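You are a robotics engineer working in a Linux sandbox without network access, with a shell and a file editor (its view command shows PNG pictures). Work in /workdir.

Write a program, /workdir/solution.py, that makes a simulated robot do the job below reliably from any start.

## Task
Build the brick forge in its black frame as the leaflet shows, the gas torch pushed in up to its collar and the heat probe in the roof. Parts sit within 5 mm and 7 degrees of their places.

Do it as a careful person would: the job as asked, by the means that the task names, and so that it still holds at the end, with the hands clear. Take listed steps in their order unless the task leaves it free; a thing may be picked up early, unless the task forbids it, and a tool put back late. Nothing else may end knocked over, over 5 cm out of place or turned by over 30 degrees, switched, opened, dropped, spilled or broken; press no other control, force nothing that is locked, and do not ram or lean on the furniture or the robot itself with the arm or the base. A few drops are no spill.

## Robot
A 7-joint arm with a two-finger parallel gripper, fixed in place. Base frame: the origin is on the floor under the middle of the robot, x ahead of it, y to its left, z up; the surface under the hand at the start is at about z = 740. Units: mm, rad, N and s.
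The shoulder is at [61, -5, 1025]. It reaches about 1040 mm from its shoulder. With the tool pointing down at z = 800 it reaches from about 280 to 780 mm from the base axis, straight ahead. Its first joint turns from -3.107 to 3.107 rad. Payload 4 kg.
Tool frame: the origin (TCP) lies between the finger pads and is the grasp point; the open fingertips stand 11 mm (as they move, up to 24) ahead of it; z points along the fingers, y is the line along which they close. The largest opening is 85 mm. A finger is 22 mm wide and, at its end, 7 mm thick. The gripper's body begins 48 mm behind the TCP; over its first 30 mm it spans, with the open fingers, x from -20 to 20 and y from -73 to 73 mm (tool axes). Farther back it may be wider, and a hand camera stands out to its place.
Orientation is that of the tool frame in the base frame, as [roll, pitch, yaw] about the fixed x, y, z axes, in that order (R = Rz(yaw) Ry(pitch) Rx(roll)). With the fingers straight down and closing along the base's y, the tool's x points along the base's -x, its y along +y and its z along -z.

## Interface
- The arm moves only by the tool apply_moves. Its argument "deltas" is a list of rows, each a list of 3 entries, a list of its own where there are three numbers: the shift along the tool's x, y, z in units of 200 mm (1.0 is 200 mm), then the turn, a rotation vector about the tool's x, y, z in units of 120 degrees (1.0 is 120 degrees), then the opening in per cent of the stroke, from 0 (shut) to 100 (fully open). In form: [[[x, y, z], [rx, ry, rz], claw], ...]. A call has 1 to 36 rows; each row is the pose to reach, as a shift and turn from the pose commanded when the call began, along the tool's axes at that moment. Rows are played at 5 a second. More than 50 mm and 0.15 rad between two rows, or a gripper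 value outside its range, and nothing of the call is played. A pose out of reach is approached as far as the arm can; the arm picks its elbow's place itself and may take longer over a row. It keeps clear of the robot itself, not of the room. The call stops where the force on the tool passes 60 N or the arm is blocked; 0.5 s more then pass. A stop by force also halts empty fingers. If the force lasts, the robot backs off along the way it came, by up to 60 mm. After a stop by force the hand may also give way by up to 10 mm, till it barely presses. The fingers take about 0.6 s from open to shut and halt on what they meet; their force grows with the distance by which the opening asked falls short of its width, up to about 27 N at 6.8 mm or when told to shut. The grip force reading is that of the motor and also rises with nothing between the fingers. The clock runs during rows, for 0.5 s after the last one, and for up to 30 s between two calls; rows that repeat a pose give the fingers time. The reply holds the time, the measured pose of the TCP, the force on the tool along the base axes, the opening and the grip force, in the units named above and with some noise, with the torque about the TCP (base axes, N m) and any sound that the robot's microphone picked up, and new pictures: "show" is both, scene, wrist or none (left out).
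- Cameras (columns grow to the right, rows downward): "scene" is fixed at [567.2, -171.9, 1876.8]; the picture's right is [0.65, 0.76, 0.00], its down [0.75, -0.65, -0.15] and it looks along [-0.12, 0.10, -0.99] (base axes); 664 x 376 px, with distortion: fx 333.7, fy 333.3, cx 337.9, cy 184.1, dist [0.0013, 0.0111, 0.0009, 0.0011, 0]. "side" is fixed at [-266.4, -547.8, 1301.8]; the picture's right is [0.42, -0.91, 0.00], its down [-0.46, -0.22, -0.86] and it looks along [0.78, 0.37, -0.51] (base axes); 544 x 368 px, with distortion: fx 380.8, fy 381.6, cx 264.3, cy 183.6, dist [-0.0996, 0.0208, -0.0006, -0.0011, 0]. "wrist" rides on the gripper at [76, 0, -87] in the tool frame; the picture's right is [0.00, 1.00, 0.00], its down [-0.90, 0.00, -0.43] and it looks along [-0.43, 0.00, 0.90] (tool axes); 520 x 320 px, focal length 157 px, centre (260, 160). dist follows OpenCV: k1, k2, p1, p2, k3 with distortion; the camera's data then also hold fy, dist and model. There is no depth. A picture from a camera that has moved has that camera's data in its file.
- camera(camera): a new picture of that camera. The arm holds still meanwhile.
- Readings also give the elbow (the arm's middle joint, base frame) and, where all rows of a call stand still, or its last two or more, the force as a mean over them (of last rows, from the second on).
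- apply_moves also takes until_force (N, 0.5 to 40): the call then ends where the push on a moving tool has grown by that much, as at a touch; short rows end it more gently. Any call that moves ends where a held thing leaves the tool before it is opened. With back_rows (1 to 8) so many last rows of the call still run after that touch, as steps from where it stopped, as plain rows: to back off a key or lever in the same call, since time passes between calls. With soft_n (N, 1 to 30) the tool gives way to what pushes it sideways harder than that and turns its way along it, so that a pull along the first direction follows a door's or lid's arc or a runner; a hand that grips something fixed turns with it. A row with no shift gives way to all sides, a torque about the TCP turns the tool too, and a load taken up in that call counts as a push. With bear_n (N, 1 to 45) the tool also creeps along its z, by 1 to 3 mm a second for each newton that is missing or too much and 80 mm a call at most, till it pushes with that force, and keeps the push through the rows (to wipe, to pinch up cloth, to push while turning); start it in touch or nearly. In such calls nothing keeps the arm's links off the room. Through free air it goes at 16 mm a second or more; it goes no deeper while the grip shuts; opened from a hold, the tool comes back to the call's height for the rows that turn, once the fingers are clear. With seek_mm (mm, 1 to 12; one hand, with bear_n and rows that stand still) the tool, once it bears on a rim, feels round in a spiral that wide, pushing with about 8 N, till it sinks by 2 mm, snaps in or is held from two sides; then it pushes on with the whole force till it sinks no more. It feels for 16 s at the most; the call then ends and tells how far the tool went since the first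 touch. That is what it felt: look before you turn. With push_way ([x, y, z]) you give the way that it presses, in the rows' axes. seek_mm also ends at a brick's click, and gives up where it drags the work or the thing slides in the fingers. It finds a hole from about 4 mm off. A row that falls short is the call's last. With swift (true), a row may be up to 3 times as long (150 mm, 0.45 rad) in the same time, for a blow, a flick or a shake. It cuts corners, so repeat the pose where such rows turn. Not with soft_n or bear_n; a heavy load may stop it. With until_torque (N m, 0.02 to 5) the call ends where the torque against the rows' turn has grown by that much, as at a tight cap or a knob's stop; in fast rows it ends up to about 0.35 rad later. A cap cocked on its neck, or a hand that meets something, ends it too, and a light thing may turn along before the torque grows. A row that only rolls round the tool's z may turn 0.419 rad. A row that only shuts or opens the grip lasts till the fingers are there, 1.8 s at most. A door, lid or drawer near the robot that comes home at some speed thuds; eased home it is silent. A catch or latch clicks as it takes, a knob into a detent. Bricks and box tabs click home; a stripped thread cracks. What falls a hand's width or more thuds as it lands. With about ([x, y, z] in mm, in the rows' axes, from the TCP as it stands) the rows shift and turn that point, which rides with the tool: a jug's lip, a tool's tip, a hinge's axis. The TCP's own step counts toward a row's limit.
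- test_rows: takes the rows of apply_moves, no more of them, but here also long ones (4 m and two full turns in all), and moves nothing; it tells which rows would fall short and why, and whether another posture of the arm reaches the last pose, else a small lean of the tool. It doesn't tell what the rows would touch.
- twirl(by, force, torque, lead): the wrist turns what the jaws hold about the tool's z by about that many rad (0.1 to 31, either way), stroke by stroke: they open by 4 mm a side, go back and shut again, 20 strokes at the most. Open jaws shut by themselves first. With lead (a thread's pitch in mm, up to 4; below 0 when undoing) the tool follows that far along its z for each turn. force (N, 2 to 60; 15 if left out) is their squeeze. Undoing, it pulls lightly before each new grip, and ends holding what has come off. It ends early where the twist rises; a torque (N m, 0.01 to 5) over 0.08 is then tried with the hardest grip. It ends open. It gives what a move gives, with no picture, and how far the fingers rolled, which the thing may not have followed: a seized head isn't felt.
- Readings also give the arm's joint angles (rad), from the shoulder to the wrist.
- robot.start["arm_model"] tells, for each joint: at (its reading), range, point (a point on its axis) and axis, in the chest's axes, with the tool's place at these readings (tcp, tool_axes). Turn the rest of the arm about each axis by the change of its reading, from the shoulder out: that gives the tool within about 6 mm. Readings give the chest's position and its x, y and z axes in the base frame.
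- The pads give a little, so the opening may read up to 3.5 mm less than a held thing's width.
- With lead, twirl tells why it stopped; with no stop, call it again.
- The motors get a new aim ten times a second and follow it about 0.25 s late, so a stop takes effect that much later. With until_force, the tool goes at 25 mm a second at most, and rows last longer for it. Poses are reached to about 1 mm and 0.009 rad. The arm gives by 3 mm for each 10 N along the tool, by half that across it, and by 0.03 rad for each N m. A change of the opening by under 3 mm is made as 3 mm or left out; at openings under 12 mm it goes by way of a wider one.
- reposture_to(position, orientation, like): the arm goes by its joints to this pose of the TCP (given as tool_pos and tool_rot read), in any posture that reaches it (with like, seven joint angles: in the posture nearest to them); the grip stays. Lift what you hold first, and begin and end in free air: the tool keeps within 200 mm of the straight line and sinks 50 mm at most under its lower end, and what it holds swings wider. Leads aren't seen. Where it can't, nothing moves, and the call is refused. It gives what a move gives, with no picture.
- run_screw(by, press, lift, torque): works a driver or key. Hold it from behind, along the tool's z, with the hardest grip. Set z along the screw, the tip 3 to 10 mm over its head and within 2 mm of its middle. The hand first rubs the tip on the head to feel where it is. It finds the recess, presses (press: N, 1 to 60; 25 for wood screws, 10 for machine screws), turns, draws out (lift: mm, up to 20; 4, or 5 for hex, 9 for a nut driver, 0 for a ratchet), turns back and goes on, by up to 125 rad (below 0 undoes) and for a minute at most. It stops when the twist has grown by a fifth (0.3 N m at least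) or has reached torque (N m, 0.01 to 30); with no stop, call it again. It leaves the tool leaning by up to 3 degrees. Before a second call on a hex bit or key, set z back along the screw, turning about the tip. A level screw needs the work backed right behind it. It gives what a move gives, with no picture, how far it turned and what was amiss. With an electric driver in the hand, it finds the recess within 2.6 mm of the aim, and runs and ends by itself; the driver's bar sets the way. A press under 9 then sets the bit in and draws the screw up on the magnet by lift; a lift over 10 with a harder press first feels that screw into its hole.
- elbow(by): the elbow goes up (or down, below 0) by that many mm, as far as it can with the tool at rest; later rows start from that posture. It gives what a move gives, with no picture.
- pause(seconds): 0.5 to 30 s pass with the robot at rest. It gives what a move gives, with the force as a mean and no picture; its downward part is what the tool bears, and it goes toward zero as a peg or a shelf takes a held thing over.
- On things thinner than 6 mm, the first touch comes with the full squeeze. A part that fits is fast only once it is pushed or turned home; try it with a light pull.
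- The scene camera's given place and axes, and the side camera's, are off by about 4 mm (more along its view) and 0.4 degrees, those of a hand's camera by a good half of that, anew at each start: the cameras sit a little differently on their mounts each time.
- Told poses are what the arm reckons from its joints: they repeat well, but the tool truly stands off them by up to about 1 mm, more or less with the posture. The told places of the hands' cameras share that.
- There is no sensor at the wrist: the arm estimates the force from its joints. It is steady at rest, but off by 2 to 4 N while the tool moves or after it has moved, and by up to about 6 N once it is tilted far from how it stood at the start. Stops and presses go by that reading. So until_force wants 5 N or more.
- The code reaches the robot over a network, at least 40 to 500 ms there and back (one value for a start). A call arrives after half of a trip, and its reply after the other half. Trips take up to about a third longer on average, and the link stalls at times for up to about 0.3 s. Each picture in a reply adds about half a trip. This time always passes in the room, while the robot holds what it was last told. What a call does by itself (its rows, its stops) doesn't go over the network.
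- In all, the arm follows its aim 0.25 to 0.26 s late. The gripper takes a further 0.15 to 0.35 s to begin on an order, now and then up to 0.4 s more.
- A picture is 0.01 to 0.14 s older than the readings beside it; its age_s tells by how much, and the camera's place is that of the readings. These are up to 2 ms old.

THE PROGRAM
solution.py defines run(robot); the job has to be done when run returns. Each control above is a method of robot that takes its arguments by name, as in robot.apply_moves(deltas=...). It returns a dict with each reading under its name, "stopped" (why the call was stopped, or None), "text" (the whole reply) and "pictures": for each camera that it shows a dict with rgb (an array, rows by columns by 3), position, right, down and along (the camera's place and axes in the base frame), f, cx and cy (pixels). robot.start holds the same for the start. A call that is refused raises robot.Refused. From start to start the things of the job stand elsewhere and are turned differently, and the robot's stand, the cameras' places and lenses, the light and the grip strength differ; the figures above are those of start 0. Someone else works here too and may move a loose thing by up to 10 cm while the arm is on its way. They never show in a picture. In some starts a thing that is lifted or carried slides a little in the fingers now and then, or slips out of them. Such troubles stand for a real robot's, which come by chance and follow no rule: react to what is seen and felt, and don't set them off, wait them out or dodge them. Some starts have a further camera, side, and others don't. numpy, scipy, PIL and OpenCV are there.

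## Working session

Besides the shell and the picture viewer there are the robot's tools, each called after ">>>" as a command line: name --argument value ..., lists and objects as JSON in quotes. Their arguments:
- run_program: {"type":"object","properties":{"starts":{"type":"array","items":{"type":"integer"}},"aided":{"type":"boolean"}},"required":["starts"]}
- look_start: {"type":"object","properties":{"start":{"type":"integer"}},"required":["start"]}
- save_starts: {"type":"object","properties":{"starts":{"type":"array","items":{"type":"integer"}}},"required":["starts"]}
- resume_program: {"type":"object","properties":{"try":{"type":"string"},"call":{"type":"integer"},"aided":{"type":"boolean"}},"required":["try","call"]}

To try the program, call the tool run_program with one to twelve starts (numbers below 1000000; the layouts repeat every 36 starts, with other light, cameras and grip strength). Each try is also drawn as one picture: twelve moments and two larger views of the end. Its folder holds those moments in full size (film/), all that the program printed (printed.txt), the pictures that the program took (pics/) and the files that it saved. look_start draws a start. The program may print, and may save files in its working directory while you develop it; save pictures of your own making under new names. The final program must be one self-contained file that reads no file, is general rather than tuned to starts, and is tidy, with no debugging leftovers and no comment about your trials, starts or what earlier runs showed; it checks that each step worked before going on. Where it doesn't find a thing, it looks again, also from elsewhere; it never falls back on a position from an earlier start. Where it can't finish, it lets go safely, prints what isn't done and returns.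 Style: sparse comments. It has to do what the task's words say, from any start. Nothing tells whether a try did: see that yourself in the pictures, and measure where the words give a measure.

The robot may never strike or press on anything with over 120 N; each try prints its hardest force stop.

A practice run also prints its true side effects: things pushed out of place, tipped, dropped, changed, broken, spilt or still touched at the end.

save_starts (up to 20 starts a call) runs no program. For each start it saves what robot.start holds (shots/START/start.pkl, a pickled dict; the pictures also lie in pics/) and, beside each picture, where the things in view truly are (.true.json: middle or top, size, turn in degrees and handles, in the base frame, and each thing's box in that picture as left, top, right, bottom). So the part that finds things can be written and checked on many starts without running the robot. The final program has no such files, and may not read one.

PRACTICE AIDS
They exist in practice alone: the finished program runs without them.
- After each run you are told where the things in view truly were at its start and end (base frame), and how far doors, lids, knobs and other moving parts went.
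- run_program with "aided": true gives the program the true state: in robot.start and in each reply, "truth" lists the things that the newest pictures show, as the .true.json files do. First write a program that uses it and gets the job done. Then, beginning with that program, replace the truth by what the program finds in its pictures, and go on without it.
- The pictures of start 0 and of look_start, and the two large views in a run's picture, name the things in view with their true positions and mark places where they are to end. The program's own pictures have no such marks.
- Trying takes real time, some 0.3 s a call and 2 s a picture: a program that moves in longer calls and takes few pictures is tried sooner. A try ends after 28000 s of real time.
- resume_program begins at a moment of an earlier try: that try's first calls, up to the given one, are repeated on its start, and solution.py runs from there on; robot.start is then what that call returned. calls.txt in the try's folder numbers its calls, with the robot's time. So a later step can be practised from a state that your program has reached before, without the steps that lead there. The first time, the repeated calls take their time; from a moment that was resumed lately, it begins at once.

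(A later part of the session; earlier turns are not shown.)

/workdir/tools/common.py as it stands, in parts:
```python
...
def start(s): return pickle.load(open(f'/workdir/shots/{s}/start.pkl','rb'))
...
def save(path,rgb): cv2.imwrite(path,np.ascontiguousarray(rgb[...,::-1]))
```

```bash
cd /workdir; cat src/c_vision.py src/d_kin.py src/f_arm.py tools/e5.py tools/common.py tools/lib.py
```

```text
# ---------------------------------------------------------------- pictures

class View:
    """One picture. The mount is the hand camera's correction in its own axes, shared by all its pictures."""

    def __init__(self, picture, mount, tool=None, opening=85.0):
        self.rgb = picture["rgb"].astype(np.float32)
        self.told = pose(picture["position"], np.column_stack([picture[k] for k in ("right", "down", "along")]))
        self.focal = np.array([picture["f"], picture.get("fy") or picture["f"]])
        self.centre = np.array([picture["cx"], picture["cy"]]) - 0.5
        self.dist = picture.get("dist")
        self.mount, self.tool = mount, tool
        self.blind = Boxes([], []) if tool is None else hand(opening, camera=False).grown(1.5).at(tool)
        log = np.log(cv2.GaussianBlur(self.rgb, (0, 0), 0.6) + 2)
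        self.tone = np.dstack([log.mean(2), log[..., 0] - log[..., 2], log[..., 1] - (log[..., 0] + log[..., 2]) / 2])
        self.open = np.ones(self.rgb.shape[:2], np.uint8)
        for corners in self.blind.corners():
            uv = self.project(corners)[0]
            cv2.fillConvexPoly(self.open, cv2.convexHull(np.clip(uv, -2000, 2000).astype(np.int32)), 0)

    @property
    def T(self):
        return self.told @ pose(self.mount[:3], rot(self.mount[3:]))

    def project(self, P):
        """Pixels of the points, and which of them fall in the picture."""
        c = apply(inv(self.T), P)
        xy = c[..., :2] / np.maximum(c[..., 2:], 1.0)
        r2 = (xy ** 2).sum(-1, keepdims=True)
        if self.dist is not None:
            k1, k2, p1, p2, k3 = self.dist
            x, y = xy[..., :1], xy[..., 1:]
            xy = xy * (1 + r2 * (k1 + r2 * (k2 + r2 * k3))) + np.concatenate(
                [2 * p1 * x * y + p2 * (r2 + 2 * x * x), p1 * (r2 + 2 * y * y) + 2 * p2 * x * y], -1)
        uv = xy * self.focal + self.centre
        within = (uv > 2).all(-1) & (uv < np.array(self.open.shape[::-1]) - 3).all(-1)
        return uv, within & (c[..., 2] > 20) & (r2[..., 0] < 4)

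    def sample(self, image, P):
        """The image's values where the points fall, and which of them the hand leaves in sight."""
        uv, within = self.project(P)
        u, v = np.where(within[..., None], uv + 0.5, 0).astype(int).T
        return image[v.T, u.T], within & (self.open[v.T, u.T] > 0)

    def seen(self, thing, others):
        """The thing's edge points in sight, with their directions and outward normals, in the base frame."""
        eye = self.T[:3, 3]
        P, D, N = thing.shape.contour(apply(inv(thing.T), eye))
        P, D, N = apply(thing.T, P), D @ thing.T[:3, :3].T, N @ thing.T[:3, :3].T
        keep = self.project(P)[1]
        keep[keep] = ~self.blind.hide(eye, P[keep])
        keep[keep] = ~others.hide(eye, P[keep])
        return P[keep], D[keep], N[keep]

    def edges_near(self, P, D, N, reach):
        """For each point the picture's best edge within reach pixels: offset, contrast and pixel normal."""
        uv = self.project(P)[0]
        along = unit(self.project(P + D)[0] - uv)
        across = along[:, ::-1] * [1, -1]
        across *= np.sign(((self.project(P + 0.5 * N)[0] - uv) * across).sum(1, keepdims=True))
        s = np.arange(-reach - 1, reach + 1.01, 0.5)
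        line = 0
        for a in (-1.2, 0, 1.2):
            q = (uv[:, None] + across[:, None] * s[:, None] + a * along[:, None]).astype(np.float32)
            line = line + cv2.remap(self.rgb, q[..., 0], q[..., 1], cv2.INTER_CUBIC, borderMode=cv2.BORDER_REPLICATE)
        step, level = line[:, 2:] - line[:, :-2], line.mean((1, 2))[:, None] + 30
        grey = step.mean(2, keepdims=True)
        g = np.sqrt(grey[..., 0] ** 2 + 3 * ((step - grey) ** 2).sum(2)) / level
        s = s[1:-1]
        peak = np.pad((g[:, 1:-1] >= g[:, :-2]) & (g[:, 1:-1] > g[:, 2:]), ((0, 0), (1, 1)))
        j = np.clip((peak * np.sqrt(g) * np.exp(-0.6 * (s / reach) ** 2)).argmax(1), 1, len(s) - 2)
        i = np.arange(len(j))
        a, b, c = g[i, j - 1], g[i, j], g[i, j + 1]
        offset = s[j] + 0.5 * np.clip((a - c) / (2 * (a - 2 * b + c) - 1e-9), -1, 1)
        return offset, b * peak[i, j], across


def spread(shift, turn, axes=np.eye(3)):
    """The stiffness that ties a fit to its first guess, from the spreads expected along and about the axes."""
    K = np.zeros((6, 6))
    K[:3, :3] = axes @ np.diag(np.broadcast_to(shift, 3) ** -2.0) @ axes.T
    K[3:, 3:] = axes @ np.diag(np.broadcast_to(turn, 3) ** -2.0) @ axes.T
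    return K


STANDING = spread(np.array([30, 30, 0.02]), np.array([1e-4, 1e-4, 0.5]))
FREE = spread(15.0, 0.2)
MOUNT = spread(2.5, 0.005)


def fit(things, ties, views, scene=(), reaches=(5, 3, 2, 1.5, 1.5), mount=None):
    """Moves the things, and with mount the camera's correction, till their edges lie on those in the pictures."""
    first = [t.T for t in things]
    n = 6 * len(things)
    for reach in reaches:
        H, b = np.zeros((n + 6, n + 6)), np.zeros(n + 6)
        for k, thing in enumerate(things):
            own = slice(6 * k, 6 * k + 6)
            others = Boxes.join(o.boxes for o in dict.fromkeys([*things, *scene]) if o is not thing).grown(-0.3)
            index = np.r_[own, n:n + 6]
            for view in views:
                P, D, N = view.seen(thing, others)
                if len(P) < 4:
                    continue
                offset, contrast, across = view.edges_near(P, D, N, reach)
                uv = view.project(P)[0]
                g = np.column_stack([((view.project(P + 0.1 * e)[0] - uv) * across).sum(1) * 10 for e in np.eye(3)])
                eye, R = view.T[:3, 3], view.T[:3, :3]
                J = np.hstack([g, np.cross(P - thing.at, g), -g @ R, -np.cross(P - eye, g) @ R])
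                w = np.clip(contrast / 0.08 - 0.25, 0, 1) / (1 + (offset / (0.3 * reach)) ** 2)
                H[np.ix_(index, index)] += (J.T * w) @ J
                b[index] += (J.T * w) @ offset
            H[own, own] += ties[k]
            b[own] -= ties[k] @ np.r_[thing.at - first[k][:3, 3], rotvec(thing.T[:3, :3] @ first[k][:3, :3].T)]
        if mount is None:
            x = np.linalg.solve(H[:n, :n], b[:n])
        else:
            H[n:, n:] += MOUNT
            b[n:] -= MOUNT @ mount
            x = np.linalg.solve(H, b)
            mount += x[n:]
        for thing, d in zip(things, x.reshape(-1, 6)):
            thing.T = shifted(turned(thing.T, d[3:]), d[:3])


def support(thing, views, scene=(), within=1.0):
    """The share of the thing's edge points that lie on an edge in the pictures, and how many were in sight."""
    others = Boxes.join(o.boxes for o in scene if o is not thing).grown(-0.3)
    good = total = 0
    for view in views:
        P, D, N = view.seen(thing, others)
        if len(P):
            offset, contrast, _ = view.edges_near(P, D, N, 2.5)
            good += ((np.abs(offset) < within) & (contrast > 0.035)).sum()
            total += len(P)
    return good / max(total, 1), total


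# ---------------------------------------------------------------- the arm's reach

class Kinematics:
    """The arm with its elbow up, in the upright plane through shoulder and wrist."""

    def __init__(self, start):
        model = start["arm_model"]
        points = np.array(model["point"]) + start["chest position"]
        self.shoulder = np.r_[points[0, :2], points[1, 2]]
        self.upper = np.linalg.norm(points[3] - points[1])
        self.fore = np.linalg.norm(points[5] - points[3])
        self.tool = np.linalg.norm(np.array(model["tcp"]) - model["point"][5])
        self.limits = np.array(model["range"])

    def joints(self, T):
        z = T[:3, 2]
        w = T[:3, 3] - self.tool * z - self.shoulder
        far = np.linalg.norm(w)
        c = (far ** 2 - self.upper ** 2 - self.fore ** 2) / (2 * self.upper * self.fore)
        if abs(c) > 1 or np.hypot(w[0], w[1]) < 150:
            return None
        q1, q4 = azimuth(w), np.arccos(c)
        q2 = np.arccos(w[2] / far) - np.arctan2(self.fore * np.sin(q4), self.upper + self.fore * c)
        left, fore = heading(q1 + np.pi / 2), np.sin(q2 + q4) * heading(q1) + np.cos(q2 + q4) * EZ
        hinge = unit(np.cross(fore, z))
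        q5 = np.arctan2(-np.dot(np.cross(left, hinge), fore), np.dot(left, hinge))
        x = np.cross(z, hinge)
        q7 = np.arctan2(-np.dot(np.cross(x, T[:3, 0]), z), np.dot(x, T[:3, 0]))
        return np.array([q1, q2, 0, q4, q5, np.arccos(np.clip(np.dot(fore, z), -1, 1)), q7])

    def pose(self, q):
        out, left = heading(q[0]), heading(q[0] + np.pi / 2)
        upper, fore = (np.sin(a) * out + np.cos(a) * EZ for a in (q[1], q[1] + q[3]))
        hinge = rot(-fore * q[4]) @ left
        z = rot(hinge * q[5]) @ fore
        x = rot(-z * q[6]) @ np.cross(z, hinge)
        return facing(self.shoulder + self.upper * upper + self.fore * fore + self.tool * z, z, x)

    def ease(self, T):
        """How far, in rad, the pose keeps from joint limits and from stretched postures; below 0 it is out of reach."""
        q = self.joints(T)
        if q is None:
            return -1.0
        return min((q - self.limits[:, 0]).min() - 0.1, (self.limits[:, 1] - q).min() - 0.1,
                   q[3] - 0.25, q[5] - 0.2, 2.2 - abs(q[4]))


# ---------------------------------------------------------------- moving

class Trouble(Exception):
    """A step did not go as planned."""


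def between(A, B, step=35.0, turn=0.12):
    far, angle = apart(A, B)
    n = max(1, int(np.ceil(max(far / step, angle / turn))))
    w = rotvec(B[:3, :3] @ A[:3, :3].T)
    return [shifted(turned(A, w * f), (B[:3, 3] - A[:3, 3]) * f) for f in np.arange(1, n + 1) / n]


class Arm:
    def __init__(self, robot):
        self.robot, self.state = robot, robot.start
        self.kin = Kinematics(robot.start)
        self.aim = self.T
        self.jaws = 85.0
        self.mount = np.zeros(6)

    @property
    def T(self):
        return pose(self.state["tool_pos"], Rotation.from_euler("xyz", self.state["tool_rot"]).as_matrix())

    @property
    def opening(self):
        return float(np.clip(self.state["opening"], 0, 85))

    def play(self, poses, jaws=None, **options):
        """Plays the poses as rows; tells whether the arm got to the last one."""
        self.jaws = self.jaws if jaws is None else float(np.clip(jaws, 0, 85))
        for i in range(0, len(poses), 36):
            steps = [inv(self.aim) @ T for T in poses[i:i + 36]]
            rows = [[(D[:3, 3] / 200).tolist(), (rotvec(D[:3, :3]) / np.radians(120)).tolist(), self.jaws / 0.85]
                    for D in steps]
            self.state = self.robot.apply_moves(deltas=rows, **options)
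            self.aim = poses[i:i + 36][-1]
            far, angle = apart(self.aim, self.T)
            if self.state["stopped"] or far > 10 or angle > 0.06:
                self.aim = self.T
                return False
        return True

    def line(self, T, jaws=None, step=35.0, **options):
        return self.play(between(self.aim, T, step), jaws, **options)

    def look(self):
        return View(self.robot.camera(camera="wrist")["pictures"]["wrist"], self.mount, self.T, self.opening)

    def reposture(self, T):
        angles = Rotation.from_matrix(T[:3, :3]).as_euler("xyz")
        self.state = self.robot.reposture_to(position=T[:3, 3].tolist(), orientation=angles.tolist(),
                                             like=self.kin.joints(T).tolist())
        self.aim = self.T
import pickle
def sweep(kin,A,B):
    qa,qb=kin.joints(A),kin.joints(B)
    P=[kin.pose(qa+(qb-qa)*f) for f in np.linspace(0,1,61)]
    s=np.r_[0,np.cumsum([max(apart(a,b)[0]/45,apart(a,b)[1]/0.135) for a,b in zip(P,P[1:])])]
    n=int(np.ceil(s[-1])); fs=np.interp(np.arange(1,n+1)/n*s[-1],s,np.linspace(0,1,61))
    return [kin.pose(qa+(qb-qa)*f) for f in fs]
CAMERA=np.array([76,0,-87.])
def run(robot):
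    arm=Arm(robot); kin=arm.kin
    v=View(robot.start['pictures']['scene'],np.zeros(6))
    a,r=np.meshgrid(np.linspace(-1.9,1.9,190),np.linspace(450,750,30))
    P=kin.shoulder*[1,1,0]+np.dstack([r*np.cos(a),r*np.sin(a),TABLE+0*r])
    t,ok=v.sample(v.tone,P); t,a=t[ok],a[ok]
    m=np.median(t[t[:,1]<=np.percentile(t[:,1],12)],0)
    for i in range(3): k=np.linalg.norm((t-m)*[0.25,1,1],axis=1)<0.12; m=np.median(t[k],0)
    lo,hi=np.percentile(a[k],[3,97]); print('span',lo,hi,m)
    log=[]
    poses=[]
    for f,r,tilt in ((0.15,520,0.42),(0.5,520,0.42),(0.85,520,0.42),(0.7,460,0.03),(0.3,460,0.03)):
        h=heading(lo+f*(hi-lo)); T=facing(kin.shoulder*[1,1,0]+r*h+(TABLE+400)*EZ,-EZ+np.tan(tilt)*h,h)
        poses.append(shifted(T,-T[:3,:3]@CAMERA))
    arm.reposture(poses[0])
    for T in poses:
        if T is not poses[0]: arm.play(sweep(kin,arm.aim,T))
        r=robot.camera(camera='wrist'); log.append(dict(r['pictures']['wrist'],tool=arm.T,opening=arm.opening))
    print(arm.state['time_s'],arm.state['joint angles'],kin.joints(T).round(2))
    pickle.dump(log,open('survey.pkl','wb'))
import numpy as np, cv2, pickle, json, glob
def project(p, X):
    X=np.asarray(X,float); d=X-np.asarray(p['position'])
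    x=d@np.asarray(p['right']); y=d@np.asarray(p['down']); z=d@np.asarray(p['along'])
    x=x/z;y=y/z
    if p.get('dist') is not None:
        k1,k2,p1,p2,k3=p['dist']; r2=x*x+y*y; k=1+k1*r2+k2*r2*r2+k3*r2**3
        x,y=x*k+2*p1*x*y+p2*(r2+2*x*x), y*k+p1*(r2+2*y*y)+2*p2*x*y
    return np.stack([p['f']*x+p['cx'],p.get('fy',p['f'])*y+p['cy']],-1)
def ortho(p,x0,x1,y0,y1,z,s=1.0):
    xs=np.arange(x1,x0,-s); ys=np.arange(y1,y0,-s)
    X,Y=np.meshgrid(xs,ys,indexing='ij')
    uv=project(p,np.stack([X,Y,np.full_like(X,z)],-1)).astype(np.float32)
    return cv2.remap(p['rgb'],uv[...,0]-0.5,uv[...,1]-0.5,cv2.INTER_CUBIC)
def start(s): return pickle.load(open(f'/workdir/shots/{s}/start.pkl','rb'))
def truth(s):
    seen={}
    for f in glob.glob(f'/workdir/shots/{s}/pics/*.true.json'):
        for t in json.load(open(f))['things']: seen[(t['name'],tuple(t['centre']))]=t
    return list(seen.values())
def save(path,rgb): cv2.imwrite(path,np.ascontiguousarray(rgb[...,::-1]))
import sys,glob; sys.path.insert(0,'/workdir/tools')
from common import *
for _f in sorted(glob.glob('/workdir/src/[a-y]_*.py')): exec(compile(open(_f).read(),_f,'exec'))
```

>>> run_program --starts '[0,1,2]'

```text
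start 0: the program ran to its end; ended at 20 s after 10 calls; force stops 0; side effects: none; picture: runs/008_start0/film.png
truly, at the start (base frame, mm): hearth slab middle [733.0, -150.0, 751.0], turned 93.0 degrees; plain wall brick middle [535.0, -14.0, 778.0], turned -84.0 degrees; drilled wall brick middle [739.0, 125.0, 778.0], turned 141.0 degrees; back brick middle [416.0, -110.0, 770.0], turned 17.0 degrees; roof brick middle [789.0, 25.0, 756.0], turned 55.0 degrees; door brick middle [248.0, -266.0, 781.0], turned 133.0 degrees; roof brick middle [198.0, -391.0, 756.0], turned -123.0 degrees; door brick middle [309.0, -223.0, 781.0], turned -25.0 degrees; drilled roof brick middle [426.0, -471.0, 766.0], turned -108.0 degrees; gas torch middle [389.0, -312.0, 759.0], turned 78.0 degrees; heat probe middle [662.0, -235.0, 750.0], turned 154.0 degrees
truly, at the end (base frame, mm): hearth slab middle [733.0, -150.0, 751.0], turned 93.0 degrees; plain wall brick middle [535.0, -14.0, 778.0], turned -84.0 degrees; drilled wall brick middle [739.0, 125.0, 778.0], turned 141.0 degrees; back brick middle [416.0, -110.0, 770.0], turned 17.0 degrees; roof brick middle [789.0, 25.0, 756.0], turned 55.0 degrees; door brick middle [248.0, -266.0, 781.0], turned 133.0 degrees; roof brick middle [198.0, -391.0, 756.0], turned -123.0 degrees; door brick middle [309.0, -223.0, 781.0], turned -25.0 degrees; drilled roof brick middle [426.0, -471.0, 766.0], turned -108.0 degrees; gas torch middle [389.0, -312.0, 759.0], turned 78.0 degrees; heat probe middle [662.0, -235.0, 750.0], turned 154.0 degrees
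span -1.5984126984126983 0.3317460317460319 [ 4.469215   -0.22755575  0.01358986]
19.9 [-1.07, 0.176, -0.056, 1.649, 0.009, 1.29, -0.003] [-1.02  0.17  0.    1.65  0.    1.29 -0.  ]

start 1: the program ran to its end; ended at 17 s after 10 calls; force stops 0; side effects: none; picture: runs/008_start1/film.png
truly, at the start (base frame, mm): hearth slab middle [392.0, 302.0, 751.0], turned -84.0 degrees; plain wall brick middle [676.0, 150.0, 778.0], turned 172.0 degrees; drilled wall brick middle [642.0, 517.0, 778.0], turned 58.0 degrees; back brick middle [365.0, -68.0, 770.0], turned -166.0 degrees; roof brick middle [440.0, 482.0, 756.0], turned 52.0 degrees; door brick middle [338.0, 194.0, 781.0], turned -91.0 degrees; roof brick middle [555.0, -249.0, 756.0], turned 90.0 degrees; door brick middle [452.0, 28.0, 781.0], turned -126.0 degrees; drilled roof brick middle [622.0, -100.0, 766.0], turned -27.0 degrees; gas torch middle [495.0, -165.0, 776.0], turned -90.0 degrees; heat probe middle [689.0, -219.0, 750.0], turned 19.0 degrees
truly, at the end (base frame, mm): hearth slab middle [392.0, 302.0, 751.0], turned -84.0 degrees; plain wall brick middle [676.0, 150.0, 778.0], turned 172.0 degrees; drilled wall brick middle [642.0, 517.0, 778.0], turned 58.0 degrees; back brick middle [365.0, -68.0, 770.0], turned -166.0 degrees; roof brick middle [440.0, 482.0, 756.0], turned 52.0 degrees; door brick middle [338.0, 194.0, 781.0], turned -91.0 degrees; roof brick middle [555.0, -249.0, 756.0], turned 90.0 degrees; door brick middle [452.0, 28.0, 781.0], turned -126.0 degrees; drilled roof brick middle [622.0, -100.0, 766.0], turned -27.0 degrees; gas torch middle [495.0, -165.0, 776.0], turned -90.0 degrees; heat probe middle [689.0, -219.0, 750.0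], turned 19.0 degrees
span -0.9751322751322751 1.1962962962962966 [ 4.5017738e+00 -2.2149038e-01  1.5540123e-03]
17.2 [-0.379, 0.178, -0.073, 1.648, 0.019, 1.286, -0.026] [-0.32  0.17  0.    1.65 -0.    1.29  0.  ]

start 2: the program ran to its end; ended at 18 s after 10 calls; force stops 0; side effects: none; picture: runs/008_start2/film.png
truly, at the start (base frame, mm): hearth slab middle [377.0, 134.0, 751.0], turned -3.0 degrees; plain wall brick middle [445.0, 354.0, 778.0], turned -178.0 degrees; drilled wall brick middle [559.0, 372.0, 778.0], turned 72.0 degrees; back brick middle [485.0, 229.0, 770.0], turned -119.0 degrees; roof brick middle [614.0, 512.0, 756.0], turned 87.0 degrees; door brick middle [643.0, 219.0, 781.0], turned -115.0 degrees; roof brick middle [439.0, -263.0, 756.0], turned -45.0 degrees; door brick middle [660.0, -172.0, 781.0], turned -142.0 degrees; drilled roof brick middle [687.0, -304.0, 766.0], turned 175.0 degrees; gas torch middle [545.0, -215.0, 776.0], turned -90.0 degrees; heat probe middle [721.0, 12.0, 750.0], turned -170.0 degrees
truly, at the end (base frame, mm): hearth slab middle [377.0, 134.0, 751.0], turned -3.0 degrees; plain wall brick middle [445.0, 354.0, 778.0], turned -178.0 degrees; drilled wall brick middle [559.0, 372.0, 778.0], turned 72.0 degrees; back brick middle [485.0, 229.0, 770.0], turned -119.0 degrees; roof brick middle [614.0, 512.0, 756.0], turned 87.0 degrees; door brick middle [643.0, 219.0, 781.0], turned -115.0 degrees; roof brick middle [439.0, -263.0, 756.0], turned -45.0 degrees; door brick middle [660.0, -172.0, 781.0], turned -142.0 degrees; drilled roof brick middle [687.0, -304.0, 766.0], turned 175.0 degrees; gas torch middle [545.0, -215.0, 776.0], turned -90.0 degrees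; heat probe middle [721.0, 12.0, 750.0], turned -170.0 degrees
span -0.9550264550264549 1.0555555555555558 [ 4.4991107  -0.19456458  0.00882697]
17.4 [-0.438, 0.175, -0.093, 1.651, 0.009, 1.285, -0.01] [-0.35  0.17  0.    1.65 -0.    1.29  0.  ]
```

```bash
cd /workdir/tools; cat > sv.py <<'E'
from lib import *
import sys
def survey(s):
    f=sorted(glob.glob(f'/workdir/runs/*_start{s}/survey.pkl'))[-1]
    return pickle.load(open(f,'rb'))
if __name__=='__main__':
    s=int(sys.argv[1]); L=survey(s)
    ims=[p['rgb'] for p in L]+[cv2.resize(start(s)['pictures']['scene']['rgb'],(520,320))]
    save('/tmp/a.png',np.vstack([np.hstack(ims[:3]),np.hstack(ims[3:])]))
E
python3 sv.py 0
```

```text
(no output)
```

View /tmp/a.png

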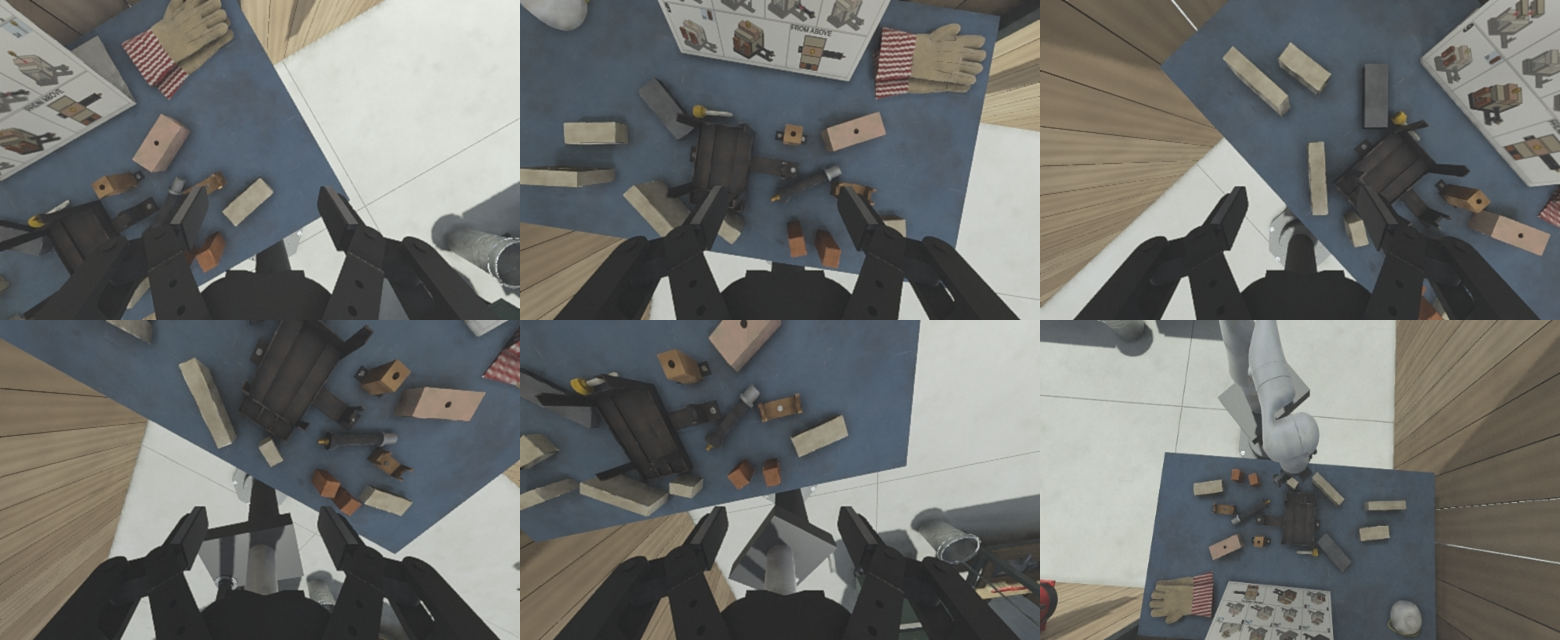

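>>> run_program --starts '[3,4,10,12,13,14,19,22,24,29,31,34]'

```text
start 3: the program ran to its end; ended at 20 s after 10 calls; force stops 0; side effects: none; picture: runs/009_start3/film.png
truly, at the start (base frame, mm): hearth slab middle [554.0, 402.0, 751.0], turned -69.0 degrees; plain wall brick middle [731.0, 499.0, 778.0], turned 26.0 degrees; drilled wall brick middle [608.0, 556.0, 778.0], turned 2.0 degrees; back brick middle [701.0, 350.0, 770.0], turned 132.0 degrees; roof brick middle [468.0, 568.0, 756.0], turned -135.0 degrees; door brick middle [382.0, -68.0, 781.0], turned 143.0 degrees; roof brick middle [486.0, -205.0, 756.0], turned 124.0 degrees; door brick middle [538.0, 140.0, 781.0], turned -92.0 degrees; drilled roof brick middle [616.0, -3.0, 766.0], turned -25.0 degrees; gas torch middle [753.0, 130.0, 759.0], turned 82.0 degrees; heat probe middle [682.0, 175.0, 750.0], turned 31.0 degrees
truly, at the end (base frame, mm): hearth slab middle [554.0, 402.0, 751.0], turned -69.0 degrees; plain wall brick middle [731.0, 499.0, 778.0], turned 26.0 degrees; drilled wall brick middle [608.0, 556.0, 778.0], turned 2.0 degrees; back brick middle [701.0, 350.0, 770.0], turned 132.0 degrees; roof brick middle [468.0, 568.0, 756.0], turned -135.0 degrees; door brick middle [382.0, -68.0, 781.0], turned 143.0 degrees; roof brick middle [486.0, -205.0, 756.0], turned 124.0 degrees; door brick middle [538.0, 140.0, 781.0], turned -92.0 degrees; drilled roof brick middle [616.0, -3.0, 766.0], turned -25.0 degrees; gas torch middle [753.0, 130.0, 759.0], turned 82.0 degrees; heat probe middle [682.0, 175.0, 750.0], turned 31.0 degrees
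span -0.6735449735449734 1.075661375661376 [ 4.31948    -0.21915865  0.01618123]
19.0 [-0.175, 0.18, -0.035, 1.648, 0.012, 1.288, -0.012] [-0.15  0.17  0.    1.65  0.    1.29  0.  ]

start 4: the program ran to its end; ended at 18 s after 10 calls; force stops 0; side effects: none; picture: runs/009_start4/film.png
truly, at the start (base frame, mm): hearth slab middle [681.0, 117.0, 751.0], turned -4.0 degrees; plain wall brick middle [447.0, 470.0, 778.0], turned 65.0 degrees; drilled wall brick middle [521.0, 257.0, 778.0], turned -122.0 degrees; back brick middle [333.0, 132.0, 770.0], turned -55.0 degrees; roof brick middle [358.0, 266.0, 756.0], turned -21.0 degrees; door brick middle [349.0, -168.0, 781.0], turned -48.0 degrees; roof brick middle [384.0, -355.0, 756.0], turned 75.0 degrees; door brick middle [354.0, 26.0, 781.0], turned 148.0 degrees; drilled roof brick middle [676.0, -177.0, 766.0], turned -108.0 degrees; gas torch middle [477.0, -92.0, 761.0], turned 37.0 degrees; heat probe middle [487.0, 167.0, 750.0], turned -96.0 degrees
truly, at the end (base frame, mm): hearth slab middle [681.0, 117.0, 751.0], turned -4.0 degrees; plain wall brick middle [447.0, 470.0, 778.0], turned 65.0 degrees; drilled wall brick middle [521.0, 257.0, 778.0], turned -122.0 degrees; back brick middle [333.0, 132.0, 770.0], turned -55.0 degrees; roof brick middle [358.0, 266.0, 756.0], turned -21.0 degrees; door brick middle [349.0, -168.0, 781.0], turned -48.0 degrees; roof brick middle [384.0, -355.0, 756.0], turned 75.0 degrees; door brick middle [354.0, 26.0, 781.0], turned 148.0 degrees; drilled roof brick middle [676.0, -177.0, 766.0], turned -108.0 degrees; gas torch middle [477.0, -92.0, 761.0], turned 37.0 degrees; heat probe middle [487.0, 167.0, 750.0], turned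 -96.0 degrees
span -1.0555555555555554 1.0354497354497356 [ 4.4022832e+00 -1.5457225e-01 -1.2371540e-03]
17.4 [-0.469, 0.178, -0.044, 1.651, 0.01, 1.283, -0.009] [-0.43  0.17  0.    1.65  0.    1.29 -0.  ]

start 10: the program ran to its end; ended at 20 s after 10 calls; force stops 0; side effects: none; picture: runs/009_start10/film.png
truly, at the start (base frame, mm): hearth slab middle [405.0, 267.0, 751.0], turned 98.0 degrees; plain wall brick middle [595.0, 257.0, 778.0], turned -57.0 degrees; drilled wall brick middle [524.0, 388.0, 778.0], turned 78.0 degrees; back brick middle [628.0, 155.0, 770.0], turned 4.0 degrees; roof brick middle [359.0, 499.0, 756.0], turned -56.0 degrees; door brick middle [287.0, 114.0, 781.0], turned -163.0 degrees; roof brick middle [350.0, -344.0, 756.0], turned 31.0 degrees; door brick middle [284.0, -175.0, 781.0], turned -144.0 degrees; drilled roof brick middle [537.0, -317.0, 766.0], turned 111.0 degrees; gas torch middle [392.0, -31.0, 759.0], turned 135.0 degrees; heat probe middle [464.0, -210.0, 754.0], turned -80.0 degrees
truly, at the end (base frame, mm): hearth slab middle [405.0, 267.0, 751.0], turned 98.0 degrees; plain wall brick middle [595.0, 257.0, 778.0], turned -57.0 degrees; drilled wall brick middle [524.0, 388.0, 778.0], turned 78.0 degrees; back brick middle [628.0, 155.0, 770.0], turned 4.0 degrees; roof brick middle [359.0, 499.0, 756.0], turned -56.0 degrees; door brick middle [287.0, 114.0, 781.0], turned -163.0 degrees; roof brick middle [350.0, -344.0, 756.0], turned 31.0 degrees; door brick middle [284.0, -175.0, 781.0], turned -144.0 degrees; drilled roof brick middle [537.0, -317.0, 766.0], turned 111.0 degrees; gas torch middle [392.0, -31.0, 759.0], turned 135.0 degrees; heat probe middle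 [464.0, -210.0, 754.0], turned -80.0 degrees
span -1.0957671957671957 1.1560846560846563 [ 4.389447   -0.58035135  0.05393815]
19.3 [-0.473, 0.173, -0.056, 1.656, 0.003, 1.279, -0.002] [-0.42  0.17  0.    1.65  0.    1.29  0.  ]

start 12: the program ran to its end; ended at 16 s after 10 calls; force stops 0; side effects: none; picture: runs/009_start12/film.png
truly, at the start (base frame, mm): hearth slab middle [520.0, -469.0, 751.0], turned -115.0 degrees; plain wall brick middle [583.0, -397.0, 778.0], turned 39.0 degrees; drilled wall brick middle [438.0, -248.0, 778.0], turned -92.0 degrees; back brick middle [292.0, -259.0, 770.0], turned -103.0 degrees; roof brick middle [501.0, -85.0, 756.0], turned 50.0 degrees; door brick middle [343.0, -598.0, 781.0], turned 93.0 degrees; roof brick middle [140.0, -411.0, 756.0], turned -142.0 degrees; door brick middle [383.0, -373.0, 781.0], turned 106.0 degrees; drilled roof brick middle [223.0, -733.0, 766.0], turned 125.0 degrees; gas torch middle [-22.0, -670.0, 759.0], turned -135.0 degrees; heat probe middle [386.0, -489.0, 767.0], turned 97.0 degrees
truly, at the end (base frame, mm): hearth slab middle [520.0, -469.0, 751.0], turned -115.0 degrees; plain wall brick middle [583.0, -397.0, 778.0], turned 39.0 degrees; drilled wall brick middle [438.0, -248.0, 778.0], turned -92.0 degrees; back brick middle [292.0, -259.0, 770.0], turned -103.0 degrees; roof brick middle [501.0, -85.0, 756.0], turned 50.0 degrees; door brick middle [343.0, -598.0, 781.0], turned 93.0 degrees; roof brick middle [140.0, -411.0, 756.0], turned -142.0 degrees; door brick middle [383.0, -373.0, 781.0], turned 106.0 degrees; drilled roof brick middle [223.0, -733.0, 766.0], turned 125.0 degrees; gas torch middle [-22.0, -670.0, 759.0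], turned -135.0 degrees; heat probe middle [386.0, -489.0, 767.0], turned 97.0 degrees
span -1.8396825396825396 0.07037037037037042 [ 4.4370284  -0.14342356  0.01144648]
15.5 [-1.299, 0.176, -0.038, 1.649, 0.009, 1.286, -0.007] [-1.27  0.17  0.    1.65  0.    1.29  0.  ]

start 13: the program ran to its end; ended at 19 s after 10 calls; force stops 0; side effects: none; picture: runs/009_start13/film.png
truly, at the start (base frame, mm): hearth slab middle [625.0, 111.0, 751.0], turned 167.0 degrees; plain wall brick middle [333.0, 204.0, 778.0], turned 24.0 degrees; drilled wall brick middle [476.0, 453.0, 778.0], turned 128.0 degrees; back brick middle [477.0, 172.0, 770.0], turned -96.0 degrees; roof brick middle [323.0, 410.0, 756.0], turned 34.0 degrees; door brick middle [301.0, 89.0, 781.0], turned 15.0 degrees; roof brick middle [322.0, -344.0, 756.0], turned -1.0 degrees; door brick middle [323.0, -194.0, 781.0], turned -2.0 degrees; drilled roof brick middle [571.0, -360.0, 766.0], turned -124.0 degrees; gas torch middle [499.0, -85.0, 759.0], turned -169.0 degrees; heat probe middle [618.0, -245.0, 750.0], turned 102.0 degrees
truly, at the end (base frame, mm): hearth slab middle [625.0, 111.0, 751.0], turned 167.0 degrees; plain wall brick middle [333.0, 204.0, 778.0], turned 24.0 degrees; drilled wall brick middle [476.0, 453.0, 778.0], turned 128.0 degrees; back brick middle [477.0, 172.0, 770.0], turned -96.0 degrees; roof brick middle [323.0, 410.0, 756.0], turned 34.0 degrees; door brick middle [301.0, 89.0, 781.0], turned 15.0 degrees; roof brick middle [322.0, -344.0, 756.0], turned -1.0 degrees; door brick middle [323.0, -194.0, 781.0], turned -2.0 degrees; drilled roof brick middle [571.0, -360.0, 766.0], turned -124.0 degrees; gas torch middle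 [499.0, -85.0, 759.0], turned -169.0 degrees; heat probe middle [618.0, -245.0, 750.0], turned 102.0 degrees
span -1.1597037037037037 1.0957671957671957 [ 4.3732557  -0.1928072   0.00839138]
18.4 [-0.599, 0.178, -0.14, 1.649, 0.026, 1.281, -0.033] [-0.48  0.17  0.    1.65  0.    1.29 -0.  ]

start 14: the program ran to its end; ended at 18 s after 10 calls; force stops 0; side effects: none; picture: runs/009_start14/film.png
truly, at the start (base frame, mm): hearth slab middle [682.0, 251.0, 751.0], turned -170.0 degrees; plain wall brick middle [606.0, 565.0, 778.0], turned -35.0 degrees; drilled wall brick middle [435.0, 567.0, 778.0], turned 84.0 degrees; back brick middle [464.0, 400.0, 770.0], turned -96.0 degrees; roof brick middle [610.0, 415.0, 756.0], turned 176.0 degrees; door brick middle [410.0, 30.0, 781.0], turned 50.0 degrees; roof brick middle [375.0, -48.0, 756.0], turned -175.0 degrees; door brick middle [411.0, -132.0, 781.0], turned 89.0 degrees; drilled roof brick middle [661.0, -73.0, 766.0], turned -3.0 degrees; gas torch middle [533.0, 218.0, 778.0], turned 97.0 degrees; heat probe middle [670.0, 82.0, 750.0], turned 21.0 degrees
truly, at the end (base frame, mm): hearth slab middle [682.0, 251.0, 751.0], turned -170.0 degrees; plain wall brick middle [606.0, 565.0, 778.0], turned -35.0 degrees; drilled wall brick middle [435.0, 567.0, 778.0], turned 84.0 degrees; back brick middle [464.0, 400.0, 770.0], turned -96.0 degrees; roof brick middle [610.0, 415.0, 756.0], turned 176.0 degrees; door brick middle [410.0, 30.0, 781.0], turned 50.0 degrees; roof brick middle [375.0, -48.0, 756.0], turned -175.0 degrees; door brick middle [411.0, -132.0, 781.0], turned 89.0 degrees; drilled roof brick middle [661.0, -73.0, 766.0], turned -3.0 degrees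; gas torch middle [533.0, 218.0, 778.0], turned 97.0 degrees; heat probe middle [670.0, 82.0, 750.0], turned 21.0 degrees
span -0.5931216931216929 1.1761904761904765 [ 4.422724   -0.2139318   0.02397656]
17.5 [-0.127, 0.178, -0.073, 1.646, 0.009, 1.29, -0.005] [-0.06  0.17  0.    1.65  0.    1.29  0.  ]

start 19: the program ran to its end; ended at 19 s after 10 calls; force stops 0; side effects: none; picture: runs/009_start19/film.png
truly, at the start (base frame, mm): hearth slab middle [580.0, 289.0, 751.0], turned -80.0 degrees; plain wall brick middle [440.0, 268.0, 778.0], turned 20.0 degrees; drilled wall brick middle [767.0, 508.0, 778.0], turned -18.0 degrees; back brick middle [779.0, 124.0, 770.0], turned -112.0 degrees; roof brick middle [527.0, 427.0, 756.0], turned -6.0 degrees; door brick middle [749.0, 283.0, 781.0], turned -64.0 degrees; roof brick middle [760.0, -86.0, 756.0], turned -137.0 degrees; door brick middle [440.0, 93.0, 781.0], turned 37.0 degrees; drilled roof brick middle [480.0, -23.0, 766.0], turned -2.0 degrees; gas torch middle [500.0, -242.0, 759.0], turned -79.0 degrees; heat probe middle [595.0, 71.0, 753.0], turned 71.0 degrees
truly, at the end (base frame, mm): hearth slab middle [580.0, 289.0, 751.0], turned -80.0 degrees; plain wall brick middle [440.0, 268.0, 778.0], turned 20.0 degrees; drilled wall brick middle [767.0, 508.0, 778.0], turned -18.0 degrees; back brick middle [779.0, 124.0, 770.0], turned -112.0 degrees; roof brick middle [527.0, 427.0, 756.0], turned -6.0 degrees; door brick middle [749.0, 283.0, 781.0], turned -64.0 degrees; roof brick middle [760.0, -86.0, 756.0], turned -137.0 degrees; door brick middle [440.0, 93.0, 781.0], turned 37.0 degrees; drilled roof brick middle [480.0, -23.0, 766.0], turned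 -2.0 degrees; gas torch middle [500.0, -242.0, 759.0], turned -79.0 degrees; heat probe middle [595.0, 71.0, 753.0], turned 71.0 degrees
span -0.8343915343915342 0.9978518518518495 [ 4.382868   -0.14747882  0.01657629]
19.0 [-0.328, 0.171, -0.045, 1.655, 0.007, 1.283, 0.002] [-0.28  0.17  0.    1.65  0.    1.29 -0.  ]

start 22: the program ran to its end; ended at 17 s after 10 calls; force stops 0; side effects: none; picture: runs/009_start22/film.png
truly, at the start (base frame, mm): hearth slab middle [451.0, 678.0, 751.0], turned 109.0 degrees; plain wall brick middle [583.0, 413.0, 778.0], turned 67.0 degrees; drilled wall brick middle [348.0, 316.0, 778.0], turned 15.0 degrees; back brick middle [630.0, 265.0, 770.0], turned -72.0 degrees; roof brick middle [423.0, 531.0, 756.0], turned 140.0 degrees; door brick middle [538.0, -48.0, 781.0], turned -152.0 degrees; roof brick middle [363.0, 78.0, 756.0], turned -120.0 degrees; door brick middle [660.0, 175.0, 781.0], turned -6.0 degrees; drilled roof brick middle [632.0, -46.0, 766.0], turned -123.0 degrees; gas torch middle [491.0, 104.0, 759.0], turned -81.0 degrees; heat probe middle [547.0, -167.0, 750.0], turned 59.0 degrees
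truly, at the end (base frame, mm): hearth slab middle [451.0, 678.0, 751.0], turned 109.0 degrees; plain wall brick middle [583.0, 413.0, 778.0], turned 67.0 degrees; drilled wall brick middle [348.0, 316.0, 778.0], turned 15.0 degrees; back brick middle [630.0, 265.0, 770.0], turned -72.0 degrees; roof brick middle [423.0, 531.0, 756.0], turned 140.0 degrees; door brick middle [538.0, -48.0, 781.0], turned -152.0 degrees; roof brick middle [363.0, 78.0, 756.0], turned -120.0 degrees; door brick middle [660.0, 175.0, 781.0], turned -6.0 degrees; drilled roof brick middle [632.0, -46.0, 766.0], turned -123.0 degrees; gas torch middle [491.0, 104.0, 759.0], turned -81.0 degrees; heat probe middle [547.0, -167.0, 750.0], turned 59.0 degrees
span -0.7338624338624338 1.1761904761904765 [ 4.54921    -0.20522547  0.00541162]
17.3 [-0.237, 0.173, -0.087, 1.651, 0.012, 1.283, -0.01] [-0.16  0.17  0.    1.65  0.    1.29 -0.  ]

start 24: the program ran to its end; ended at 19 s after 10 calls; force stops 0; side effects: none; picture: runs/009_start24/film.png
truly, at the start (base frame, mm): hearth slab middle [630.0, 293.0, 751.0], turned -79.0 degrees; plain wall brick middle [440.0, 195.0, 778.0], turned -85.0 degrees; drilled wall brick middle [477.0, 467.0, 778.0], turned -87.0 degrees; back brick middle [494.0, -66.0, 770.0], turned 159.0 degrees; roof brick middle [436.0, 290.0, 756.0], turned 162.0 degrees; door brick middle [712.0, -281.0, 781.0], turned -50.0 degrees; roof brick middle [399.0, -41.0, 756.0], turned 82.0 degrees; door brick middle [385.0, -272.0, 781.0], turned 170.0 degrees; drilled roof brick middle [661.0, -176.0, 766.0], turned -85.0 degrees; gas torch middle [597.0, 66.0, 778.0], turned 100.0 degrees; heat probe middle [748.0, 123.0, 750.0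], turned 27.0 degrees
truly, at the end (base frame, mm): hearth slab middle [630.0, 293.0, 751.0], turned -79.0 degrees; plain wall brick middle [440.0, 195.0, 778.0], turned -85.0 degrees; drilled wall brick middle [477.0, 467.0, 778.0], turned -87.0 degrees; back brick middle [494.0, -66.0, 770.0], turned 159.0 degrees; roof brick middle [436.0, 290.0, 756.0], turned 162.0 degrees; door brick middle [712.0, -281.0, 781.0], turned -50.0 degrees; roof brick middle [399.0, -41.0, 756.0], turned 82.0 degrees; door brick middle [385.0, -272.0, 781.0], turned 170.0 degrees; drilled roof brick middle [661.0, -176.0, 766.0], turned -85.0 degrees; gas torch middle [597.0, 66.0, 778.0], turned 100.0 degrees; heat probe middle [748.0, 123.0, 750.0], turned 27.0 degrees
span -0.9349206349206348 1.075661375661376 [ 4.2658072e+00 -1.7815208e-01  3.0126572e-03]
19.0 [-0.401, 0.178, -0.072, 1.649, 0.009, 1.286, -0.005] [-0.33  0.17  0.    1.65  0.    1.29 -0.  ]

start 29: the program ran to its end; ended at 18 s after 10 calls; force stops 0; side effects: none; picture: runs/009_start29/film.png
truly, at the start (base frame, mm): hearth slab middle [623.0, 524.0, 751.0], turned -128.0 degrees; plain wall brick middle [533.0, 293.0, 778.0], turned -98.0 degrees; drilled wall brick middle [570.0, 390.0, 778.0], turned 74.0 degrees; back brick middle [278.0, 69.0, 770.0], turned 107.0 degrees; roof brick middle [404.0, 559.0, 756.0], turned 66.0 degrees; door brick middle [278.0, 154.0, 781.0], turned -145.0 degrees; roof brick middle [360.0, -49.0, 756.0], turned 112.0 degrees; door brick middle [399.0, 309.0, 781.0], turned 111.0 degrees; drilled roof brick middle [578.0, -120.0, 766.0], turned 175.0 degrees; gas torch middle [445.0, -165.0, 776.0], turned -90.0 degrees; heat probe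 middle [632.0, 194.0, 750.0], turned 76.0 degrees
truly, at the end (base frame, mm): hearth slab middle [623.0, 524.0, 751.0], turned -128.0 degrees; plain wall brick middle [533.0, 293.0, 778.0], turned -98.0 degrees; drilled wall brick middle [570.0, 390.0, 778.0], turned 74.0 degrees; back brick middle [278.0, 69.0, 770.0], turned 107.0 degrees; roof brick middle [404.0, 559.0, 756.0], turned 66.0 degrees; door brick middle [278.0, 154.0, 781.0], turned -145.0 degrees; roof brick middle [360.0, -49.0, 756.0], turned 112.0 degrees; door brick middle [399.0, 309.0, 781.0], turned 111.0 degrees; drilled roof brick middle [578.0, -120.0, 766.0], turned 175.0 degrees; gas torch middle [445.0, -165.0, 776.0], turned -90.0 degrees; heat probe middle [632.0, 194.0, 750.0], turned 76.0 degrees
span -0.9952380952380951 1.2365079365079366 [ 4.552676   -0.14654875  0.01604462]
17.7 [-0.4, 0.175, -0.084, 1.648, 0.016, 1.286, -0.016] [-0.33  0.17  0.    1.65 -0.    1.29  0.  ]

start 31: the program ran to its end; ended at 17 s after 10 calls; force stops 0; side effects: none; picture: runs/009_start31/film.png
truly, at the start (base frame, mm): hearth slab middle [707.0, 252.0, 751.0], turned -118.0 degrees; plain wall brick middle [469.0, 306.0, 778.0], turned -104.0 degrees; drilled wall brick middle [710.0, 411.0, 778.0], turned 111.0 degrees; back brick middle [505.0, -43.0, 770.0], turned 8.0 degrees; roof brick middle [474.0, 507.0, 756.0], turned 64.0 degrees; door brick middle [699.0, 142.0, 781.0], turned 94.0 degrees; roof brick middle [416.0, -233.0, 756.0], turned 26.0 degrees; door brick middle [714.0, 48.0, 781.0], turned 92.0 degrees; drilled roof brick middle [612.0, -206.0, 766.0], turned 81.0 degrees; gas torch middle [719.0, -248.0, 759.0], turned 75.0 degrees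; heat probe middle [588.0, 150.0, 771.0], turned -9.0 degrees
truly, at the end (base frame, mm): hearth slab middle [707.0, 252.0, 751.0], turned -118.0 degrees; plain wall brick middle [469.0, 306.0, 778.0], turned -104.0 degrees; drilled wall brick middle [710.0, 411.0, 778.0], turned 111.0 degrees; back brick middle [505.0, -43.0, 770.0], turned 8.0 degrees; roof brick middle [474.0, 507.0, 756.0], turned 64.0 degrees; door brick middle [699.0, 142.0, 781.0], turned 94.0 degrees; roof brick middle [416.0, -233.0, 756.0], turned 26.0 degrees; door brick middle [714.0, 48.0, 781.0], turned 92.0 degrees; drilled roof brick middle [612.0, -206.0, 766.0], turned 81.0 degrees; gas torch middle [719.0, -248.0, 759.0], turned 75.0 degrees; heat probe middle [588.0, 150.0, 771.0], turned -9.0 degrees
span -0.9349206349206348 0.9550264550264553 [ 4.400054   -0.2347548   0.01330161]
16.4 [-0.417, 0.178, -0.056, 1.646, 0.009, 1.29, -0.003] [-0.37  0.17  0.    1.65  0.    1.29  0.  ]

start 34: the program ran to its end; ended at 20 s after 10 calls; force stops 0; side effects: none; picture: runs/009_start34/film.png
truly, at the start (base frame, mm): hearth slab middle [512.0, 413.0, 751.0], turned -97.0 degrees; plain wall brick middle [427.0, 595.0, 778.0], turned 86.0 degrees; drilled wall brick middle [618.0, 653.0, 778.0], turned -112.0 degrees; back brick middle [591.0, 509.0, 770.0], turned 159.0 degrees; roof brick middle [298.0, 483.0, 756.0], turned 104.0 degrees; door brick middle [362.0, 173.0, 781.0], turned 78.0 degrees; roof brick middle [545.0, -145.0, 756.0], turned -5.0 degrees; door brick middle [654.0, 1.0, 781.0], turned 35.0 degrees; drilled roof brick middle [631.0, 242.0, 766.0], turned -129.0 degrees; gas torch middle [495.0, -11.0, 763.0], turned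 -134.0 degrees; heat probe middle [288.0, 171.0, 750.0], turned 1.0 degrees
truly, at the end (base frame, mm): hearth slab middle [512.0, 413.0, 751.0], turned -97.0 degrees; plain wall brick middle [427.0, 595.0, 778.0], turned 86.0 degrees; drilled wall brick middle [618.0, 653.0, 778.0], turned -112.0 degrees; back brick middle [591.0, 509.0, 770.0], turned 159.0 degrees; roof brick middle [298.0, 483.0, 756.0], turned 104.0 degrees; door brick middle [362.0, 173.0, 781.0], turned 78.0 degrees; roof brick middle [545.0, -145.0, 756.0], turned -5.0 degrees; door brick middle [654.0, 1.0, 781.0], turned 35.0 degrees; drilled roof brick middle [631.0, 242.0, 766.0], turned -129.0 degrees; gas torch middle [495.0, -11.0, 763.0], turned -134.0 degrees; heat probe middle [288.0, 171.0, 750.0], turned 1.0 degrees
span -0.6936507936507936 1.2365079365079366 [ 4.5961695  -0.2267785   0.01669669]
19.2 [-0.213, 0.176, -0.113, 1.653, 0.023, 1.283, -0.014] [-0.11  0.17  0.    1.65  0.    1.29 -0.  ]
```

```bash
cd /workdir/tools; cat > sv2.py <<'E'
from sv import *
ims=[survey(s)[1]['rgb'] for s in (3,4,10,12,13,14,19,22,24,29,31,34)]
save('/tmp/a.png',np.vstack([np.hstack(ims[i:i+3]) for i in (0,3,6,9)]))
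E
python3 sv2.py
```

```text
(no output)
```

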